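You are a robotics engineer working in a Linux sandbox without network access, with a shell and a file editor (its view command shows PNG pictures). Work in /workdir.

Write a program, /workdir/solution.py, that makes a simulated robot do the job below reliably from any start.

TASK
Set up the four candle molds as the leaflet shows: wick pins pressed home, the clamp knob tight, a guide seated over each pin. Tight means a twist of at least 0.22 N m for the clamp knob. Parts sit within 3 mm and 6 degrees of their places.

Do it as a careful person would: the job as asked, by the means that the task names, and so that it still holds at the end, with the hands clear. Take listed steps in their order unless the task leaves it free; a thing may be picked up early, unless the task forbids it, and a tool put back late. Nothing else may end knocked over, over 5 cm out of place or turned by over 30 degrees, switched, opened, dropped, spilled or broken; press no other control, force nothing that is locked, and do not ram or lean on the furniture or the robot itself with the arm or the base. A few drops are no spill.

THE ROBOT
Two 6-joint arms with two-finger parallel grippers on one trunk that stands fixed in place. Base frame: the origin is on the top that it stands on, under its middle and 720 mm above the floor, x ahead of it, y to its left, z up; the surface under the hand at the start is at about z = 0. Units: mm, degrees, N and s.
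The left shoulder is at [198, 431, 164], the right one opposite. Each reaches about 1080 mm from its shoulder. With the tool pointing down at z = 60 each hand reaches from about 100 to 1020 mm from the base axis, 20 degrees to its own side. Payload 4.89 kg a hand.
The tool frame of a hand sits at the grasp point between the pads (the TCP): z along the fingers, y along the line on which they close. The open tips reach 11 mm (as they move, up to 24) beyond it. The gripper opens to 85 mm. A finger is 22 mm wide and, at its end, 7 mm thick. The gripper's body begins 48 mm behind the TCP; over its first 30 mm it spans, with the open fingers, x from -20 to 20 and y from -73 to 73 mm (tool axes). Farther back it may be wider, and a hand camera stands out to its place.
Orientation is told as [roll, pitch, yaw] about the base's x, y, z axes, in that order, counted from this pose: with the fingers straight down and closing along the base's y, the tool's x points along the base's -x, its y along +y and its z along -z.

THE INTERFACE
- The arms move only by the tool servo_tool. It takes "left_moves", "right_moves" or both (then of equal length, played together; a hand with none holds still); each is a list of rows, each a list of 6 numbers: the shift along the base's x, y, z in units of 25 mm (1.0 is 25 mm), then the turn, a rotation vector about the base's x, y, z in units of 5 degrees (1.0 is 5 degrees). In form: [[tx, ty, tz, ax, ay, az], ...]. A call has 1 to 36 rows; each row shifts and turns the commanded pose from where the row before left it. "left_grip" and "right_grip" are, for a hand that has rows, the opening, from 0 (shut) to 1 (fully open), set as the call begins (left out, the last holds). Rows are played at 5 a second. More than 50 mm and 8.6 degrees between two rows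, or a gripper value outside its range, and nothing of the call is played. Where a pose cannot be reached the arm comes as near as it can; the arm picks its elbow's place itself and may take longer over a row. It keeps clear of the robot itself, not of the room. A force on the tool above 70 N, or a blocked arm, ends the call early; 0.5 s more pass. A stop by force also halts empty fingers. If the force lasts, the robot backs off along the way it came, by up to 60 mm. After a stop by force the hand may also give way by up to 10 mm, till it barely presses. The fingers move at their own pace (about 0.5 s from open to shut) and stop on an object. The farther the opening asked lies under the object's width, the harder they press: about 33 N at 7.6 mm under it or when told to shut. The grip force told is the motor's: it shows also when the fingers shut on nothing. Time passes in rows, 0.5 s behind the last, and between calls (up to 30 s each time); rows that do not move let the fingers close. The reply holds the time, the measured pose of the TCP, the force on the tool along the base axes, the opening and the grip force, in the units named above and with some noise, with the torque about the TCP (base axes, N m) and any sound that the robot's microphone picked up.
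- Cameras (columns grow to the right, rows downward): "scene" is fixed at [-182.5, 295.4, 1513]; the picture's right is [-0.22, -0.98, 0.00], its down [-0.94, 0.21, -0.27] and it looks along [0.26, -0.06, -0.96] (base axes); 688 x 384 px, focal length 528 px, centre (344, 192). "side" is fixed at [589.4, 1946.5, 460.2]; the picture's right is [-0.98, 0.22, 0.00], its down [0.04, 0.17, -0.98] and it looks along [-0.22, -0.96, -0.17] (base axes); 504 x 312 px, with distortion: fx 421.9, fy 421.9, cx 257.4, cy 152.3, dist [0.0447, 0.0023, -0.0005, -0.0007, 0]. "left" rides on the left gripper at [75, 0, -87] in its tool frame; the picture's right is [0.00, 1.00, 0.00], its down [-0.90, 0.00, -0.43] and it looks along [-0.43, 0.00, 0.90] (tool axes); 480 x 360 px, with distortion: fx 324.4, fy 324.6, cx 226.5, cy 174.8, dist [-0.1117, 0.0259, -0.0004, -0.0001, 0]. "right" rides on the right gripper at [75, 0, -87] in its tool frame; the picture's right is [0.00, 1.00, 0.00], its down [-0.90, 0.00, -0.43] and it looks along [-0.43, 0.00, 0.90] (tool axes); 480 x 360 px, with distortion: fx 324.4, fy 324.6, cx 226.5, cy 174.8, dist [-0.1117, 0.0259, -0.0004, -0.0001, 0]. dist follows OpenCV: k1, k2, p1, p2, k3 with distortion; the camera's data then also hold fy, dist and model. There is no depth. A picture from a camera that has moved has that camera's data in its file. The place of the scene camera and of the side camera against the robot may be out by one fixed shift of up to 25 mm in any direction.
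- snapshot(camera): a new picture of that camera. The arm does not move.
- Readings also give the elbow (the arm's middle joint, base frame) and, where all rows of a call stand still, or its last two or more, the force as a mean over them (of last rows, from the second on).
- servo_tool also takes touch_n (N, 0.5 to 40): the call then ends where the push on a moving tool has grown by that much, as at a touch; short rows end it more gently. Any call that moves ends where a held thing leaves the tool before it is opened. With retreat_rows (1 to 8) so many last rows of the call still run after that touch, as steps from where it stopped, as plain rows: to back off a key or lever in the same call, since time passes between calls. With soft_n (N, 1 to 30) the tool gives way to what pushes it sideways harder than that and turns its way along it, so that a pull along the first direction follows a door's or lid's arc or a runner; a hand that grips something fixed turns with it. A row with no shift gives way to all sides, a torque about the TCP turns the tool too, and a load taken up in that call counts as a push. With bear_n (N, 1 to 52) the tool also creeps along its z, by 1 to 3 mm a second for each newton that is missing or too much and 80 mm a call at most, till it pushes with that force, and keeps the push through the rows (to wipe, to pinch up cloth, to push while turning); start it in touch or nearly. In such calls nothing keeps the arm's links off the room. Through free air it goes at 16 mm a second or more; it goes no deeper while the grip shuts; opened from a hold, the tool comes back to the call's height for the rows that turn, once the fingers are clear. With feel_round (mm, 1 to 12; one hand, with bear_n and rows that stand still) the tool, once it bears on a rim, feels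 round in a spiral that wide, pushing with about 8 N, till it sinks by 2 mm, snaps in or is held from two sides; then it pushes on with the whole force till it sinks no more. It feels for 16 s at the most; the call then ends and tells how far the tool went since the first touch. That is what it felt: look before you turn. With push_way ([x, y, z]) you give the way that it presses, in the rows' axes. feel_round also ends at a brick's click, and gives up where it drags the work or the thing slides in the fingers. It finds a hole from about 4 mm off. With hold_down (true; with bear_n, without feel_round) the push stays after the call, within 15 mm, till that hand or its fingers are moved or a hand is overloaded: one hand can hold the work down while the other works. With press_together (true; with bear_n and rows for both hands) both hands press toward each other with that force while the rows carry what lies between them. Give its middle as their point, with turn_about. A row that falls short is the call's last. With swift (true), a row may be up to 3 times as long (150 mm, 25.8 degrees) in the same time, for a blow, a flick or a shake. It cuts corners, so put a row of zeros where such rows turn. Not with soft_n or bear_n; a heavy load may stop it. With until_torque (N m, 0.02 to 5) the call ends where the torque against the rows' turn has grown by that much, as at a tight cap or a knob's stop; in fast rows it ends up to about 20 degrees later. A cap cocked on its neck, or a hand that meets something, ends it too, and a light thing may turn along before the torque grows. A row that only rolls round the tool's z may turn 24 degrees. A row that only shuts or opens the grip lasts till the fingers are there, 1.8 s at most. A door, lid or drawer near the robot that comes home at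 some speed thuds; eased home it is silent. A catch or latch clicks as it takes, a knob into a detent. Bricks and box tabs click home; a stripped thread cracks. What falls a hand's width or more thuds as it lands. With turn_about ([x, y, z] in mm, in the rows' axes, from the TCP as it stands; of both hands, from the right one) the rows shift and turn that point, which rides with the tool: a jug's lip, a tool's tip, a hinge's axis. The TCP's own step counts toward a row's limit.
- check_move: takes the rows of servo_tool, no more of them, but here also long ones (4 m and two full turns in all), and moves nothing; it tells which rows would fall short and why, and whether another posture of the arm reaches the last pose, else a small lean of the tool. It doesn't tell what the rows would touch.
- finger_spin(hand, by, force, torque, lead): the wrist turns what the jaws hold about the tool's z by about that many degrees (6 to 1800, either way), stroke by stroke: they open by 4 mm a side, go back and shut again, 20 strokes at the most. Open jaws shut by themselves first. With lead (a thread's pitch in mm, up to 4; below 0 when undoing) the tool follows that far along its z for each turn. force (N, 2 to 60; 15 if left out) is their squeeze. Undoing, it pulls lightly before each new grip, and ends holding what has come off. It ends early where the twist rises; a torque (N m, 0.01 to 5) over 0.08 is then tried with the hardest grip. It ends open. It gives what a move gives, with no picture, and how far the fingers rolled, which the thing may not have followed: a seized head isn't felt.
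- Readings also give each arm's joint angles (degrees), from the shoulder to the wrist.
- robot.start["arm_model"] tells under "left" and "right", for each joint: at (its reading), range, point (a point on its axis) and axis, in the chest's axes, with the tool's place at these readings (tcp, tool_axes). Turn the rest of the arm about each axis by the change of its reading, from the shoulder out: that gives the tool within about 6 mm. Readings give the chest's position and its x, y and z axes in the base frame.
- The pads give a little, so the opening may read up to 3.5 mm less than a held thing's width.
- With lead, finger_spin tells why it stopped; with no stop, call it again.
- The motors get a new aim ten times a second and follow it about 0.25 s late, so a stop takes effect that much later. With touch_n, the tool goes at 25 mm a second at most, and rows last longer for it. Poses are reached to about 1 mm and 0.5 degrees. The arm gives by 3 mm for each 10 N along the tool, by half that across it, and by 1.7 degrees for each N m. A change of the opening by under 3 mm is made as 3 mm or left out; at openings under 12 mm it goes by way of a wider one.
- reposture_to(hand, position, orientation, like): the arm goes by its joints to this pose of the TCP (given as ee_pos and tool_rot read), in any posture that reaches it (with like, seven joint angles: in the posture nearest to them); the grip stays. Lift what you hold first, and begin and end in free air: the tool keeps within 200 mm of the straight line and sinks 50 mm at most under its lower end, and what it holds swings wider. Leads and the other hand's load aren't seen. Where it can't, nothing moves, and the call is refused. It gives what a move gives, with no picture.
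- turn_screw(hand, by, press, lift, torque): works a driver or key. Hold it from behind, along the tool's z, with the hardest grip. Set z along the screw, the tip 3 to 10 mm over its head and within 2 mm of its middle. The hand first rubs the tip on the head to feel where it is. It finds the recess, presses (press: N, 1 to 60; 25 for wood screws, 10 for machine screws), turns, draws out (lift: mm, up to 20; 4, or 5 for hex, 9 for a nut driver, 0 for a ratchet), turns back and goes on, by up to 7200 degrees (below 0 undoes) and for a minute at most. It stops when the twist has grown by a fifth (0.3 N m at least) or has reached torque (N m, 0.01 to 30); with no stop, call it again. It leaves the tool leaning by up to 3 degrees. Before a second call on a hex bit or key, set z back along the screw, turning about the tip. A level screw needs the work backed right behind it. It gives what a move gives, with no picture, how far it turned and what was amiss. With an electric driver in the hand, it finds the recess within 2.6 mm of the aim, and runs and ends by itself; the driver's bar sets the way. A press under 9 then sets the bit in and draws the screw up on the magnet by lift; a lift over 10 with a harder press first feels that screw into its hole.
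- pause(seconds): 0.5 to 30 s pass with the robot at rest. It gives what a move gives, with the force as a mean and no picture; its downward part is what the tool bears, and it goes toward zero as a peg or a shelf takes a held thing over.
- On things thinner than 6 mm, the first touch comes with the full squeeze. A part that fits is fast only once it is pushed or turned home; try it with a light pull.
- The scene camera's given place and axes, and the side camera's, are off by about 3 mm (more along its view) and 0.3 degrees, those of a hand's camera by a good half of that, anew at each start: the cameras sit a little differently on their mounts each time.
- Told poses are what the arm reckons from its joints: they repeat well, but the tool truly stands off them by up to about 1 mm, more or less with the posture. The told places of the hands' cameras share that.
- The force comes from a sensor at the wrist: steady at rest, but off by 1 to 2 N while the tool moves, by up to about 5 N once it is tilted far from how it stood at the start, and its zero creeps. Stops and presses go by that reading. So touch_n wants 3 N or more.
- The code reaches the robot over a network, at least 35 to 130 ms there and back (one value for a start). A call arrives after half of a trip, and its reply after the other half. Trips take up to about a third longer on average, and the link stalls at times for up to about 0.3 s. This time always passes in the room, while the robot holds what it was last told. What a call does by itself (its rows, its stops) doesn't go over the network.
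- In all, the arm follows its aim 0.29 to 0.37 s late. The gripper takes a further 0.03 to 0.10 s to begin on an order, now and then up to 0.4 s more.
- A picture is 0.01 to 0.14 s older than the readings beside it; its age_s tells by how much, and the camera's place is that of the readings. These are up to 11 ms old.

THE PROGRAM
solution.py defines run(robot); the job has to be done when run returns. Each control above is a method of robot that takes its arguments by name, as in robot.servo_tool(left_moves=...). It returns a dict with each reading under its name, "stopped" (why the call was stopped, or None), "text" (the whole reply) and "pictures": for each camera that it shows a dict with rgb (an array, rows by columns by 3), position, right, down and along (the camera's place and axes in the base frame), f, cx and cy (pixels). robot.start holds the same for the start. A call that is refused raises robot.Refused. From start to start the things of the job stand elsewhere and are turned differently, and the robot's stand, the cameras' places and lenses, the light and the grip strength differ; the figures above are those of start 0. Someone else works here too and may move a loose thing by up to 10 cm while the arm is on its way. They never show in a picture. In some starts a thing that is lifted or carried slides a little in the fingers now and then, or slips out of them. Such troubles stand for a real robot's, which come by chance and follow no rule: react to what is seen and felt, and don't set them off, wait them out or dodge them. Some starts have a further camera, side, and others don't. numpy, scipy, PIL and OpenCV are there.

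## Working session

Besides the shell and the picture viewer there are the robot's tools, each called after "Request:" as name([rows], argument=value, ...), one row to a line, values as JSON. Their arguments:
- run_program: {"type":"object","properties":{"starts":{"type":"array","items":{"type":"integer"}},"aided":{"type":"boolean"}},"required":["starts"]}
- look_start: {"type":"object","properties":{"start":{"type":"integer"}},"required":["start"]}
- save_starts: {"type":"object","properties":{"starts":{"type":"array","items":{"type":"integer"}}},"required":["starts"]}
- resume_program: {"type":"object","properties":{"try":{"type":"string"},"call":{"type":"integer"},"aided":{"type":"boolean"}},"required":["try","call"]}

Start 0 reads:
clock: 0.0
left_ee_pos: [163.0, 803.8, 402.6]
left_tool_rot: [0.1, 0.0, -0.1]
left_ft_force: [0.0, 0.0, 0.0]
left_moment: [0.0, 0.0, 0.0]
left_grip_width: 85.1
left_finger_force: 0.1
left_joint angles: [-94.7, -15.2, 0.0, 94.9, 79.7, 90.0, -94.8]
left_elbow: [75.9, 309.1, 574.1]
right_ee_pos: [385.3, 50.0, 310.6]
right_tool_rot: [0.0, 0.1, -0.1]
right_ft_force: [0.0, 0.0, 0.0]
right_moment: [0.0, 0.0, 0.0]
right_grip_width: 85.1
right_finger_force: 0.0
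right_joint angles: [41.7, 8.8, 0.0, 85.7, 94.5, 89.9, 41.8]
right_elbow: [104.0, -370.8, 584.0]
chest position: [-0.0, 0.1, 164.0]
chest axes: [[1.0, 0.0, 0.0], [0.0, 1.0, 0.0], [0.0, 0.0, 1.0]]
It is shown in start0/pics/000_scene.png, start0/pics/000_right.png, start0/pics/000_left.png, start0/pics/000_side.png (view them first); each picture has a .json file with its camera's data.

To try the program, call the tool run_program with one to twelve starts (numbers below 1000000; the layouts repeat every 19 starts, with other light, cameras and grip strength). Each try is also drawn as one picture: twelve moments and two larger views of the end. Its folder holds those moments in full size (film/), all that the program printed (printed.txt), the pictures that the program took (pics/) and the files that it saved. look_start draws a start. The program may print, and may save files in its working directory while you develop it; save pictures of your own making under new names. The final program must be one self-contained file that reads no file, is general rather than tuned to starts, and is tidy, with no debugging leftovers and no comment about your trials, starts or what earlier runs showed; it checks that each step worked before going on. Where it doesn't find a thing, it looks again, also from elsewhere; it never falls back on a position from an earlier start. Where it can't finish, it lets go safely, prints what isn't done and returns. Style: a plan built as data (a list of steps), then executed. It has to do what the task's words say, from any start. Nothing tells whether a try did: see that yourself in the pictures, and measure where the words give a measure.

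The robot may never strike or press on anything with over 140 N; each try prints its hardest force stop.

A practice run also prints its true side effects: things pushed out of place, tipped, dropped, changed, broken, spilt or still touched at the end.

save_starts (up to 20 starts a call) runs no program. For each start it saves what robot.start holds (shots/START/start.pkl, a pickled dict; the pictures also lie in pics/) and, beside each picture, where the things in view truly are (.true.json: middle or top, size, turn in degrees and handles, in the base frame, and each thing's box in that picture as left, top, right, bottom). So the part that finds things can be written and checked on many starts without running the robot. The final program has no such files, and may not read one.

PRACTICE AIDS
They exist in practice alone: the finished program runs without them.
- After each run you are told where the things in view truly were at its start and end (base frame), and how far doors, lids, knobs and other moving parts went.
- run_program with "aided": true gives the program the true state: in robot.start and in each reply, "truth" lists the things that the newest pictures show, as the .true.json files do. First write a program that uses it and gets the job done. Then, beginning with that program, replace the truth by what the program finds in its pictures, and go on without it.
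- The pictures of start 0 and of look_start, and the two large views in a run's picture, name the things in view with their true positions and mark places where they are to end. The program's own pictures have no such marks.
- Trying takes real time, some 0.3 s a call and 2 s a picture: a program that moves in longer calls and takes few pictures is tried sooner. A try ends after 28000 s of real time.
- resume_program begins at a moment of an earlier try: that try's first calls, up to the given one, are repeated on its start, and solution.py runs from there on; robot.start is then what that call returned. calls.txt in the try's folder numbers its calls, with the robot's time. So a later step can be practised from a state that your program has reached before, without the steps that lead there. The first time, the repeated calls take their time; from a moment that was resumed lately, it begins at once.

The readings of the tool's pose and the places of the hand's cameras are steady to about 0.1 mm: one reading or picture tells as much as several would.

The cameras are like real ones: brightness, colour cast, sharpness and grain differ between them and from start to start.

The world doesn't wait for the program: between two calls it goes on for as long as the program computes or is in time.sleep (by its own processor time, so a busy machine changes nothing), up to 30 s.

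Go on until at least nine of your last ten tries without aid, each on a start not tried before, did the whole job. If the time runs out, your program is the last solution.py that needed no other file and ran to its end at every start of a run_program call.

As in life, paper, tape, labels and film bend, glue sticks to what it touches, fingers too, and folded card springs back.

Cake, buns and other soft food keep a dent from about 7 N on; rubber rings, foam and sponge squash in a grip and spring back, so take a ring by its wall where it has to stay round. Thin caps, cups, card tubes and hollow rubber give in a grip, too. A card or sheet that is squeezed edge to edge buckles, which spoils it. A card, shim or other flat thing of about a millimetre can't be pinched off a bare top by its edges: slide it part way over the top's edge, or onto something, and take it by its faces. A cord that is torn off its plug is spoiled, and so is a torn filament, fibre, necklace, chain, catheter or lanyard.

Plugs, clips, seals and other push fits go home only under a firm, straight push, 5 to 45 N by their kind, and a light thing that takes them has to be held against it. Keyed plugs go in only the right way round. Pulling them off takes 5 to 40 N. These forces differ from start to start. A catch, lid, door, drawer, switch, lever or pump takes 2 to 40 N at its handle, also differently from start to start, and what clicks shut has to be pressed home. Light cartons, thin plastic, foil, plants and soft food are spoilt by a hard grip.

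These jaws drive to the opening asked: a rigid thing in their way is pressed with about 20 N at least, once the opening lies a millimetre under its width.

```bash
cd /workdir; ls -laR . | head -50; cat start0/pics/*.json; nproc; free -g; python3 -V; pip list 2>/dev/null
```

```text
.:
total 16
drwxr-xr-x  4 agent agent 4096 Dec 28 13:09 .
drwxr-xr-x 22 root  root  4096 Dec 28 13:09 ..
drwxr-xr-x  2 agent agent 4096 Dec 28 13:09 pics
drwxr-xr-x  3 agent agent 4096 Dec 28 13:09 start0

./pics:
total 8
drwxr-xr-x 2 agent agent 4096 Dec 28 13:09 .
drwxr-xr-x 4 agent agent 4096 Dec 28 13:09 ..

./start0:
total 12
drwxr-xr-x 3 agent agent 4096 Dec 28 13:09 .
drwxr-xr-x 4 agent agent 4096 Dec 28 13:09 ..
drwxr-xr-x 2 agent agent 4096 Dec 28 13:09 pics

./start0/pics:
total 1196
drwxr-xr-x 2 agent agent   4096 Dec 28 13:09 .
drwxr-xr-x 3 agent agent   4096 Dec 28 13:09 ..
-rw-r--r-- 1 agent agent    270 Jan  1  1970 000_left.json
-rw-r--r-- 1 agent agent 267002 Jan  1  1970 000_left.png
-rw-r--r-- 1 agent agent    273 Jan  1  1970 000_right.json
-rw-r--r-- 1 agent agent 240604 Jan  1  1970 000_right.png
-rw-r--r-- 1 agent agent    197 Jan  1  1970 000_scene.json
-rw-r--r-- 1 agent agent 445527 Jan  1  1970 000_scene.png
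-rw-r--r-- 1 agent agent    275 Jan  1  1970 000_side.json
-rw-r--r-- 1 agent agent 240665 Jan  1  1970 000_side.png
{"position": [87.5, 803.2, 490.0], "right": [0.002, 1.0, 0.0005], "down": [0.9033, -0.002, 0.4291], "along": [0.4291, -0.0005, -0.9033], "f": 324.4, "cx": 226.5, "cy": 174.8, "fy": 324.6, "dist": [-0.1117, 0.0259, -0.0004, -0.0001, 0], "model": "radial", "age_s": 0.042}{"position": [310.2, 49.8, 398.3], "right": [0.0012, 1.0, -0.0009], "down": [0.9039, -0.0008, 0.4279], "along": [0.4279, -0.0013, -0.9039], "f": 324.4, "cx": 226.5, "cy": 174.8, "fy": 324.6, "dist": [-0.1117, 0.0259, -0.0004, -0.0001, 0], "model": "radial", "age_s": 0.047}{"position": [-182.5, 295.4, 1513.0], "right": [-0.2186, -0.9758, 0.0], "down": [-0.9394, 0.2104, -0.2706], "along": [0.264, -0.0591, -0.9627], "f": 527.5, "cx": 344.0, "cy": 192.0, "age_s": 0.065}{"position": [589.4, 1946.5, 460.2], "right": [-0.9751, 0.2218, 0.0], "down": [0.0387, 0.1703, -0.9846], "along": [-0.2184, -0.9601, -0.1747], "f": 421.9, "cx": 257.4, "cy": 152.3, "fy": 421.9, "dist": [0.0447, 0.0023, -0.0005, -0.0007, 0], "model": "radial", "age_s": 0.091}2
               total        used        free      shared  buff/cache   available
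Mem:               3           0           3           0           0           3
Swap:              0           0           0
Python 3.13.15
```

View /workdir/start0/pics/000_scene.png

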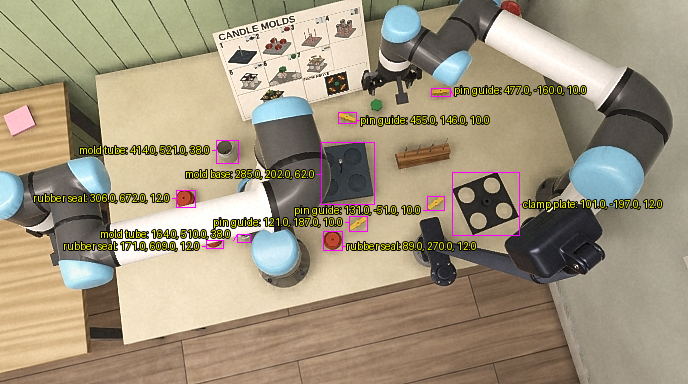

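View /workdir/start0/pics/000_right.png

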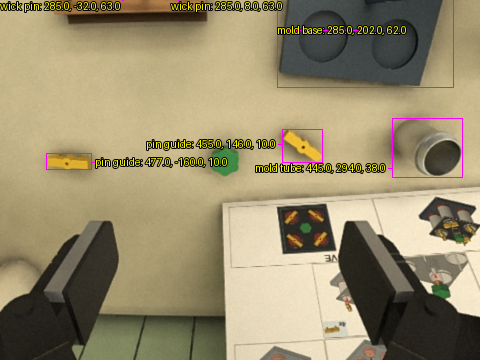

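View /workdir/start0/pics/000_left.png

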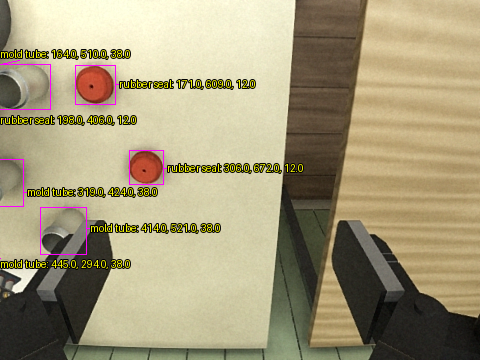

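View /workdir/start0/pics/000_side.png

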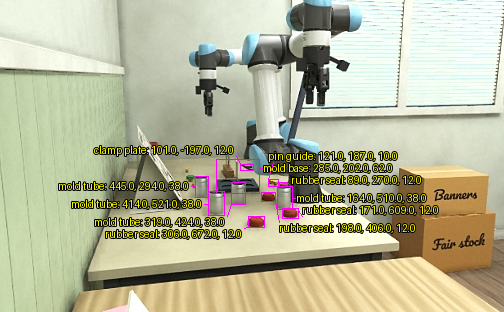

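Request:
save_starts(starts=[0,1,2,3,4,5,6,7,8,9,10,11,12,13,14,15,16,17,18])

```text
shots/0: start.pkl, pics/000_scene.true.json, pics/000_right.true.json, pics/000_left.true.json, pics/000_side.true.json
shots/1: start.pkl, pics/000_scene.true.json, pics/000_right.true.json, pics/000_left.true.json, pics/000_side.true.json
shots/2: start.pkl, pics/000_scene.true.json, pics/000_right.true.json, pics/000_left.true.json, pics/000_side.true.json
shots/3: start.pkl, pics/000_scene.true.json, pics/000_right.true.json, pics/000_left.true.json, pics/000_side.true.json
shots/4: start.pkl, pics/000_scene.true.json, pics/000_right.true.json, pics/000_left.true.json, pics/000_side.true.json
shots/5: start.pkl, pics/000_scene.true.json, pics/000_right.true.json, pics/000_left.true.json, pics/000_side.true.json
shots/6: start.pkl, pics/000_scene.true.json, pics/000_right.true.json, pics/000_left.true.json, pics/000_side.true.json
shots/7: start.pkl, pics/000_scene.true.json, pics/000_right.true.json, pics/000_left.true.json, pics/000_side.true.json
shots/8: start.pkl, pics/000_scene.true.json, pics/000_right.true.json, pics/000_left.true.json, pics/000_side.true.json
shots/9: start.pkl, pics/000_scene.true.json, pics/000_right.true.json, pics/000_left.true.json, pics/000_side.true.json
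shots/10: start.pkl, pics/000_scene.true.json, pics/000_right.true.json, pics/000_left.true.json, pics/000_side.true.json
shots/11: start.pkl, pics/000_scene.true.json, pics/000_right.true.json, pics/000_left.true.json, pics/000_side.true.json
shots/12: start.pkl, pics/000_scene.true.json, pics/000_right.true.json, pics/000_left.true.json, pics/000_side.true.json
shots/13: start.pkl, pics/000_scene.true.json, pics/000_right.true.json, pics/000_left.true.json, pics/000_side.true.json
shots/14: start.pkl, pics/000_scene.true.json, pics/000_right.true.json, pics/000_left.true.json, pics/000_side.true.json
shots/15: start.pkl, pics/000_scene.true.json, pics/000_right.true.json, pics/000_left.true.json, pics/000_side.true.json
shots/16: start.pkl, pics/000_scene.true.json, pics/000_right.true.json, pics/000_left.true.json, pics/000_side.true.json
shots/17: start.pkl, pics/000_scene.true.json, pics/000_right.true.json, pics/000_left.true.json, pics/000_side.true.json
shots/18: start.pkl, pics/000_scene.true.json, pics/000_right.true.json, pics/000_left.true.json, pics/000_side.true.json
```

Request:
look_start(start=1)

```text
clock: 0.0
left_ee_pos: [559.7, 316.0, 305.6]
left_tool_rot: [0.0, 0.0, 0.0]
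left_ft_force: [0.0, 0.0, 0.0]
left_moment: [0.0, 0.0, 0.0]
left_grip_width: 85.1
left_finger_force: 0.1
left_joint angles: [-3.5, 0.4, 0.0, 95.7, 96.1, 90.0, -3.5]
left_elbow: [63.1, 413.0, 588.9]
right_ee_pos: [505.8, -243.2, 397.9]
right_tool_rot: [0.0, 0.0, -0.1]
right_ft_force: [0.0, 0.0, 0.0]
right_moment: [0.0, 0.0, 0.0]
right_grip_width: 85.1
right_finger_force: 0.0
right_joint angles: [5.4, -3.8, 0.0, 86.2, 82.4, 90.0, 5.5]
right_elbow: [31.1, -416.0, 588.1]
chest position: [-0.0, 0.1, 164.1]
chest axes: [[1.0, -0.0002, 0.0], [0.0002, 1.0, 0.0], [0.0, 0.0, 1.0]]
pictures: runs/002_start1/pics/000_scene.png, runs/002_start1/pics/000_right.png, runs/002_start1/pics/000_left.png, runs/002_start1/pics/000_side.png
```

```bash
cd /workdir; ls shots/0 shots/0/pics; for f in shots/0/pics/*.true.json; do echo $f; cat $f; echo; done; python3 -c "
import pickle
d=pickle.load(open('shots/0/start.pkl','rb'))
for k,v in d.items():
    if k!='pictures': print(k,repr(v))
for k,v in d['pictures'].items():
    print(k,{a:(b if a!='rgb' else b.shape) for a,b in v.items()})
"; python3 -c "
import numpy,scipy,cv2,PIL;print(numpy.__version__,scipy.__version__,cv2.__version__,PIL.__version__)
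import matplotlib"
```

```text
shots/0:
pics
start.pkl

shots/0/pics:
000_left.json
000_left.png
000_left.true.json
000_right.json
000_right.png
000_right.true.json
000_scene.json
000_scene.png
000_scene.true.json
000_side.json
000_side.png
000_side.true.json
shots/0/pics/000_left.true.json
{"time_s": 0.0, "things": [{"name": "mold base", "centre": [285.0, 202.0, 62.0], "size": [170.0, 170.0, 124.0], "yaw": -94.0, "tilt": 0, "foot_top_z": [0.0, 124.0]}, {"name": "rubber seal", "centre": [171.0, 609.0, 12.0], "size": [54.0, 54.0, 23.0], "yaw": 1.0, "tilt": 0, "foot_top_z": [0.0, 23.0], "box": [75, 65, 115, 104]}, {"name": "mold tube", "centre": [414.0, 521.0, 38.0], "size": [54.0, 54.0, 75.0], "yaw": -76.0, "tilt": 0, "foot_top_z": [0.0, 75.0], "box": [40, 207, 86, 254]}, {"name": "pin guide", "centre": [131.0, -51.0, 10.0], "size": [56.0, 16.0, 19.0], "yaw": -67.0, "tilt": 0, "foot_top_z": [0.0, 19.0]}, {"name": "rubber seal", "centre": [89.0, 270.0, 12.0], "size": [54.0, 54.0, 23.0], "yaw": -82.0, "tilt": 0, "foot_top_z": [0.0, 23.0]}, {"name": "mold tube", "centre": [445.0, 294.0, 38.0], "size": [54.0, 54.0, 75.0], "yaw": 20.0, "tilt": 0, "foot_top_z": [0.0, 75.0], "box": [-35, 220, -20, 250]}, {"name": "pin guide", "centre": [121.0, 187.0, 10.0], "size": [56.0, 16.0, 19.0], "yaw": 112.0, "tilt": 0, "foot_top_z": [0.0, 19.0]}, {"name": "rubber seal", "centre": [198.0, 406.0, 12.0], "size": [54.0, 54.0, 23.0], "yaw": -24.0, "tilt": 0, "foot_top_z": [0.0, 23.0], "box": [-35, 87, -4, 123]}, {"name": "mold tube", "centre": [319.0, 424.0, 38.0], "size": [54.0, 54.0, 75.0], "yaw": 88.0, "tilt": 0, "foot_top_z": [0.0, 75.0], "box": [-33, 159, 23, 206]}, {"name": "pin guide", "centre": [477.0, -160.0, 10.0], "size": [56.0, 16.0, 19.0], "yaw": 85.0, "tilt": 0, "foot_top_z": [0.0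, 19.0]}, {"name": "rubber seal", "centre": [306.0, 672.0, 12.0], "size": [54.0, 54.0, 23.0], "yaw": -4.0, "tilt": 0, "foot_top_z": [0.0, 23.0], "box": [129, 150, 163, 184]}, {"name": "mold tube", "centre": [164.0, 510.0, 38.0], "size": [54.0, 54.0, 75.0], "yaw": 118.0, "tilt": 0, "foot_top_z": [0.0, 75.0], "box": [-12, 64, 50, 109]}, {"name": "pin guide", "centre": [455.0, 146.0, 10.0], "size": [56.0, 16.0, 19.0], "yaw": 56.0, "tilt": 0, "foot_top_z": [0.0, 19.0]}, {"name": "clamp plate", "centre": [101.0, -197.0, 12.0], "size": [150.0, 150.0, 23.0], "yaw": 9.0, "tilt": 0, "foot_top_z": [0.0, 23.0]}, {"name": "wick pin", "centre": [285.0, 8.0, 63.0], "size": [4.0, 4.0, 115.0], "yaw": -90.0, "tilt": 1, "foot_top_z": [5.0, 120.0]}, {"name": "wick pin", "centre": [285.0, -32.0, 63.0], "size": [4.0, 4.0, 115.0], "yaw": -90.0, "tilt": 1, "foot_top_z": [5.0, 120.0]}]}
shots/0/pics/000_right.true.json
{"time_s": 0.0, "things": [{"name": "mold base", "centre": [285.0, 202.0, 62.0], "size": [170.0, 170.0, 124.0], "yaw": -94.0, "tilt": 0, "foot_top_z": [0.0, 124.0], "box": [277, -27, 453, 87]}, {"name": "rubber seal", "centre": [171.0, 609.0, 12.0], "size": [54.0, 54.0, 23.0], "yaw": 1.0, "tilt": 0, "foot_top_z": [0.0, 23.0]}, {"name": "mold tube", "centre": [414.0, 521.0, 38.0], "size": [54.0, 54.0, 75.0], "yaw": -76.0, "tilt": 0, "foot_top_z": [0.0, 75.0]}, {"name": "pin guide", "centre": [131.0, -51.0, 10.0], "size": [56.0, 16.0, 19.0], "yaw": -67.0, "tilt": 0, "foot_top_z": [0.0, 19.0]}, {"name": "rubber seal", "centre": [89.0, 270.0, 12.0], "size": [54.0, 54.0, 23.0], "yaw": -82.0, "tilt": 0, "foot_top_z": [0.0, 23.0]}, {"name": "mold tube", "centre": [445.0, 294.0, 38.0], "size": [54.0, 54.0, 75.0], "yaw": 20.0, "tilt": 0, "foot_top_z": [0.0, 75.0], "box": [392, 118, 462, 177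]}, {"name": "pin guide", "centre": [121.0, 187.0, 10.0], "size": [56.0, 16.0, 19.0], "yaw": 112.0, "tilt": 0, "foot_top_z": [0.0, 19.0]}, {"name": "rubber seal", "centre": [198.0, 406.0, 12.0], "size": [54.0, 54.0, 23.0], "yaw": -24.0, "tilt": 0, "foot_top_z": [0.0, 23.0]}, {"name": "mold tube", "centre": [319.0, 424.0, 38.0], "size": [54.0, 54.0, 75.0], "yaw": 88.0, "tilt": 0, "foot_top_z": [0.0, 75.0]}, {"name": "pin guide", "centre": [477.0, -160.0, 10.0], "size": [56.0, 16.0, 19.0], "yaw": 85.0, "tilt": 0, "foot_top_z": [0.0, 19.0], "box": [46, 153, 91, 169]}, {"name": "rubber seal", "centre": [306.0, 672.0, 12.0], "size": [54.0, 54.0, 23.0], "yaw": -4.0, "tilt": 0, "foot_top_z": [0.0, 23.0]}, {"name": "mold tube", "centre": [164.0, 510.0, 38.0], "size": [54.0, 54.0, 75.0], "yaw": 118.0, "tilt": 0, "foot_top_z": [0.0, 75.0]}, {"name": "pin guide", "centre": [455.0, 146.0, 10.0], "size": [56.0, 16.0, 19.0], "yaw": 56.0, "tilt": 0, "foot_top_z": [0.0, 19.0], "box": [282, 129, 322, 162]}, {"name": "clamp plate", "centre": [101.0, -197.0, 12.0], "size": [150.0, 150.0, 23.0], "yaw": 9.0, "tilt": 0, "foot_top_z": [0.0, 23.0]}, {"name": "wick pin", "centre": [285.0, 8.0, 63.0], "size": [4.0, 4.0, 115.0], "yaw": -90.0, "tilt": 1, "foot_top_z": [5.0, 120.0], "box": [171, -13, 188, -2]}, {"name": "wick pin", "centre": [285.0, -32.0, 63.0], "size": [4.0, 4.0, 115.0], "yaw": -90.0, "tilt": 1, "foot_top_z": [5.0, 120.0], "box": [120, -12, 148, -1]}]}
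shots/0/pics/000_scene.true.json
{"time_s": 0.0, "things": [{"name": "mold base", "centre": [285.0, 202.0, 62.0], "size": [170.0, 170.0, 124.0], "yaw": -94.0, "tilt": 0, "foot_top_z": [0.0, 124.0], "box": [321, 142, 374, 204]}, {"name": "rubber seal", "centre": [171.0, 609.0, 12.0], "size": [54.0, 54.0, 23.0], "yaw": 1.0, "tilt": 0, "foot_top_z": [0.0, 23.0], "box": [206, 240, 223, 248]}, {"name": "mold tube", "centre": [414.0, 521.0, 38.0], "size": [54.0, 54.0, 75.0], "yaw": -76.0, "tilt": 0, "foot_top_z": [0.0, 75.0], "box": [216, 140, 238, 163]}, {"name": "pin guide", "centre": [131.0, -51.0, 10.0], "size": [56.0, 16.0, 19.0], "yaw": -67.0, "tilt": 0, "foot_top_z": [0.0, 19.0], "box": [427, 196, 444, 210]}, {"name": "rubber seal", "centre": [89.0, 270.0, 12.0], "size": [54.0, 54.0, 23.0], "yaw": -82.0, "tilt": 0, "foot_top_z": [0.0, 23.0], "box": [323, 231, 342, 250]}, {"name": "mold tube", "centre": [445.0, 294.0, 38.0], "size": [54.0, 54.0, 75.0], "yaw": 20.0, "tilt": 0, "foot_top_z": [0.0, 75.0]}, {"name": "pin guide", "centre": [121.0, 187.0, 10.0], "size": [56.0, 16.0, 19.0], "yaw": 112.0, "tilt": 0, "foot_top_z": [0.0, 19.0], "box": [349, 216, 367, 231]}, {"name": "rubber seal", "centre": [198.0, 406.0, 12.0], "size": [54.0, 54.0, 23.0], "yaw": -24.0, "tilt": 0, "foot_top_z": [0.0, 23.0]}, {"name": "mold tube", "centre": [319.0, 424.0, 38.0], "size": [54.0, 54.0, 75.0], "yaw": 88.0, "tilt": 0, "foot_top_z": [0.0, 75.0]}, {"name": "pin guide", "centre": [477.0, -160.0, 10.0], "size": [56.0, 16.0, 19.0], "yaw": 85.0, "tilt": 0, "foot_top_z": [0.0, 19.0], "box": [431, 88, 450, 96]}, {"name": "rubber seal", "centre": [306.0, 672.0, 12.0], "size": [54.0, 54.0, 23.0], "yaw": -4.0, "tilt": 0, "foot_top_z": [0.0, 23.0], "box": [176, 190, 195, 207]}, {"name": "mold tube",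 "centre": [164.0, 510.0, 38.0], "size": [54.0, 54.0, 75.0], "yaw": 118.0, "tilt": 0, "foot_top_z": [0.0, 75.0], "box": [237, 234, 250, 242]}, {"name": "pin guide", "centre": [455.0, 146.0, 10.0], "size": [56.0, 16.0, 19.0], "yaw": 56.0, "tilt": 0, "foot_top_z": [0.0, 19.0], "box": [338, 112, 356, 123]}, {"name": "clamp plate", "centre": [101.0, -197.0, 12.0], "size": [150.0, 150.0, 23.0], "yaw": 9.0, "tilt": 0, "foot_top_z": [0.0, 23.0], "box": [452, 172, 519, 235]}, {"name": "wick pin", "centre": [285.0, 8.0, 63.0], "size": [4.0, 4.0, 115.0], "yaw": -90.0, "tilt": 1, "foot_top_z": [5.0, 120.0]}, {"name": "wick pin", "centre": [285.0, -32.0, 63.0], "size": [4.0, 4.0, 115.0], "yaw": -90.0, "tilt": 1, "foot_top_z": [5.0, 120.0]}]}
shots/0/pics/000_side.true.json
{"time_s": 0.0, "things": [{"name": "mold base", "centre": [285.0, 202.0, 62.0], "size": [170.0, 170.0, 124.0], "yaw": -94.0, "tilt": 0, "foot_top_z": [0.0, 124.0], "box": [216, 159, 259, 193]}, {"name": "rubber seal", "centre": [171.0, 609.0, 12.0], "size": [54.0, 54.0, 23.0], "yaw": 1.0, "tilt": 0, "foot_top_z": [0.0, 23.0], "box": [282, 208, 298, 218]}, {"name": "mold tube", "centre": [414.0, 521.0, 38.0], "size": [54.0, 54.0, 75.0], "yaw": -76.0, "tilt": 0, "foot_top_z": [0.0, 75.0], "box": [208, 191, 224, 215]}, {"name": "pin guide", "centre": [131.0, -51.0, 10.0], "size": [56.0, 16.0, 19.0], "yaw": -67.0, "tilt": 0, "foot_top_z": [0.0, 19.0]}, {"name": "rubber seal", "centre": [89.0, 270.0, 12.0], "size": [54.0, 54.0, 23.0], "yaw": -82.0, "tilt": 0, "foot_top_z": [0.0, 23.0], "box": [279, 182, 287, 186]}, {"name": "mold tube", "centre": [445.0, 294.0, 38.0], "size": [54.0, 54.0, 75.0], "yaw": 20.0, "tilt": 0, "foot_top_z": [0.0, 75.0], "box": [195, 176, 208, 197]}, {"name": "pin guide", "centre": [121.0, 187.0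, 10.0], "size": [56.0, 16.0, 19.0], "yaw": 112.0, "tilt": 0, "foot_top_z": [0.0, 19.0], "box": [268, 179, 278, 186]}, {"name": "rubber seal", "centre": [198.0, 406.0, 12.0], "size": [54.0, 54.0, 23.0], "yaw": -24.0, "tilt": 0, "foot_top_z": [0.0, 23.0], "box": [261, 192, 275, 201]}, {"name": "mold tube", "centre": [319.0, 424.0, 38.0], "size": [54.0, 54.0, 75.0], "yaw": 88.0, "tilt": 0, "foot_top_z": [0.0, 75.0], "box": [231, 182, 245, 204]}, {"name": "pin guide", "centre": [477.0, -160.0, 10.0], "size": [56.0, 16.0, 19.0], "yaw": 85.0, "tilt": 0, "foot_top_z": [0.0, 19.0]}, {"name": "rubber seal", "centre": [306.0, 672.0, 12.0], "size": [54.0, 54.0, 23.0], "yaw": -4.0, "tilt": 0, "foot_top_z": [0.0, 23.0], "box": [248, 216, 264, 227]}, {"name": "mold tube", "centre": [164.0, 510.0, 38.0], "size": [54.0, 54.0, 75.0], "yaw": 118.0, "tilt": 0, "foot_top_z": [0.0, 75.0], "box": [277, 186, 292, 209]}, {"name": "pin guide", "centre": [455.0, 146.0, 10.0], "size": [56.0, 16.0, 19.0], "yaw": 56.0, "tilt": 0, "foot_top_z": [0.0, 19.0]}, {"name": "clamp plate", "centre": [101.0, -197.0, 12.0], "size": [150.0, 150.0, 23.0], "yaw": 9.0, "tilt": 0, "foot_top_z": [0.0, 23.0], "box": [240, 164, 253, 170]}, {"name": "wick pin", "centre": [285.0, 8.0, 63.0], "size": [4.0, 4.0, 115.0], "yaw": -90.0, "tilt": 1, "foot_top_z": [5.0, 120.0]}, {"name": "wick pin", "centre": [285.0, -32.0, 63.0], "size": [4.0, 4.0, 115.0], "yaw": -90.0, "tilt": 1, "foot_top_z": [5.0, 120.0]}]}
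stopped None
text 'clock: 0.0\nleft_ee_pos: [163.0, 803.8, 402.6]\nleft_tool_rot: [0.1, 0.0, -0.1]\nleft_ft_force: [0.0, 0.0, 0.0]\nleft_moment: [0.0, 0.0, 0.0]\nleft_grip_width: 85.1\nleft_finger_force: 0.1\nleft_joint angles: [-94.7, -15.2, 0.0, 94.9, 79.7, 90.0, -94.8]\nleft_elbow: [75.9, 309.1, 574.1]\nright_ee_pos: [385.3, 50.0, 310.6]\nright_tool_rot: [0.0, 0.1, -0.1]\nright_ft_force: [0.0, 0.0, 0.0]\nright_moment: [0.0, 0.0, 0.0]\nright_grip_width: 85.1\nright_finger_force: 0.0\nright_joint angles: [41.7, 8.8, 0.0, 85.7, 94.5, 89.9, 41.8]\nright_elbow: [104.0, -370.8, 584.0]\nchest position: [-0.0, 0.1, 164.0]\nchest axes: [[1.0, 0.0, 0.0], [0.0, 1.0, 0.0], [0.0, 0.0, 1.0]]'
clock 0.0
left_ee_pos [163.0, 803.8, 402.6]
left_tool_rot [0.1, 0.0, -0.1]
left_ft_force [0.0, 0.0, 0.0]
left_moment [0.0, 0.0, 0.0]
left_grip_width 85.1
left_finger_force 0.1
left_joint angles [-94.7, -15.2, 0.0, 94.9, 79.7, 90.0, -94.8]
left_elbow [75.9, 309.1, 574.1]
right_ee_pos [385.3, 50.0, 310.6]
right_tool_rot [0.0, 0.1, -0.1]
right_ft_force [0.0, 0.0, 0.0]
right_moment [0.0, 0.0, 0.0]
right_grip_width 85.1
right_finger_force 0.0
right_joint angles [41.7, 8.8, 0.0, 85.7, 94.5, 89.9, 41.8]
right_elbow [104.0, -370.8, 584.0]
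chest position [-0.0, 0.1, 164.0]
chest axes [[1.0, 0.0, 0.0], [0.0, 1.0, 0.0], [0.0, 0.0, 1.0]]
arm_model {'left': {'at': [-94.68, -15.24, 0.0, 94.87, 79.68, 90.0, -94.8], 'range': [[-170.0, 170.0], [-95.0, 112.0], [0.0, 0.0], [2.0, 164.0], [-66.0, 273.0], [-170.0, 170.0], [-175.0, 175.0]], 'point': [[60.0, 420.0, 0.0], [197.5, 431.3, 0.0], [197.5, 431.3, 0.0], [76.1, 309.2, 410.1], [44.6, 693.5, 480.7], [171.2, 703.9, 480.7], [163.0, 803.6, 380.8]], 'axis': [[0.0, 0.0, -1.0], [-0.9967, -0.0816, 0.0], [0.0, 0.0, 0.0], [-0.9967, -0.0816, 0.0], [0.9967, 0.0816, 0.0], [-0.0816, 0.9967, 0.001], [0.0, -0.001, 1.0]], 'slides': [False, False, False, False, False, False, False], 'tcp': [163.0, 803.8, 238.7], 'tool_axes': [[-1.0, 0.002, 0.0], [0.002, 1.0, 0.001], [0.0, 0.001, -1.0]]}, 'right': {'at': [41.71, 8.82, 0.0, 85.74, 94.48, 89.95, 41.79], 'range': [[-170.0, 170.0], [-95.0, 112.0], [0.0, 0.0], [2.0, 164.0], [-66.0, 273.0], [-170.0, 170.0], [-175.0, 175.0]], 'point': [[60.0, -420.0, 0.0], [-31.8, -317.0, 0.0], [-31.8, -317.0, 0.0], [104.0, -371.4, 420.0], [395.7, -111.4, 388.9], [311.2, -16.6, 388.9], [385.7, 49.9, 288.7]], 'axis': [[0.0, 0.0, 1.0], [-0.6654, 0.7465, 0.0], [0.0, 0.0, 0.0], [-0.6654, 0.7465, 0.0], [0.6654, -0.7465, 0.0], [-0.7465, -0.6654, 0.0013], [-0.0015, -0.0002, -1.0]], 'slides': [False, False, False, False, False, False, False], 'tcp': [385.4, 49.9, 146.7], 'tool_axes': [[-1.0, 0.0013, 0.0015], [0.0013, 1.0, -0.0002], [-0.0015, -0.0002, -1.0]]}}
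scene {'position': array([-182.5,  295.4, 1513. ]), 'right': array([-0.2186, -0.9758,  0.    ]), 'down': array([-0.9394,  0.2104, -0.2706]), 'along': array([ 0.264 , -0.0591, -0.9627]), 'f': 527.5, 'cx': 344.0, 'cy': 192.0, 'age_s': 0.065, 'rgb': (384, 688, 3)}
right {'position': array([310.2,  49.8, 398.3]), 'right': array([ 1.2e-03,  1.0e+00, -9.0e-04]), 'down': array([ 9.039e-01, -8.000e-04,  4.279e-01]), 'along': array([ 0.4279, -0.0013, -0.9039]), 'f': 324.4, 'cx': 226.5, 'cy': 174.8, 'fy': 324.6, 'dist': array([-1.117e-01,  2.590e-02, -4.000e-04, -1.000e-04,  0.000e+00]), 'model': 'radial', 'age_s': 0.047, 'rgb': (360, 480, 3)}
left {'position': array([ 87.5, 803.2, 490. ]), 'right': array([2.e-03, 1.e+00, 5.e-04]), 'down': array([ 0.9033, -0.002 ,  0.4291]), 'along': array([ 4.291e-01, -5.000e-04, -9.033e-01]), 'f': 324.4, 'cx': 226.5, 'cy': 174.8, 'fy': 324.6, 'dist': array([-1.117e-01,  2.590e-02, -4.000e-04, -1.000e-04,  0.000e+00]), 'model': 'radial', 'age_s': 0.042, 'rgb': (360, 480, 3)}
side {'position': array([ 589.4, 1946.5,  460.2]), 'right': array([-0.9751,  0.2218,  0.    ]), 'down': array([ 0.0387,  0.1703, -0.9846]), 'along': array([-0.2184, -0.9601, -0.1747]), 'f': 421.9, 'cx': 257.4, 'cy': 152.3, 'fy': 421.9, 'dist': array([ 0.0447,  0.0023, -0.0005, -0.0007,  0.    ]), 'model': 'radial', 'age_s': 0.091, 'rgb': (312, 504, 3)}
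2.3.5 1.16.1 4.12.0 12.3.0Traceback (most recent call last):
  File "<string>", line 3, in <module>
    import matplotlib
ModuleNotFoundError: No module named 'matplotlib'
```

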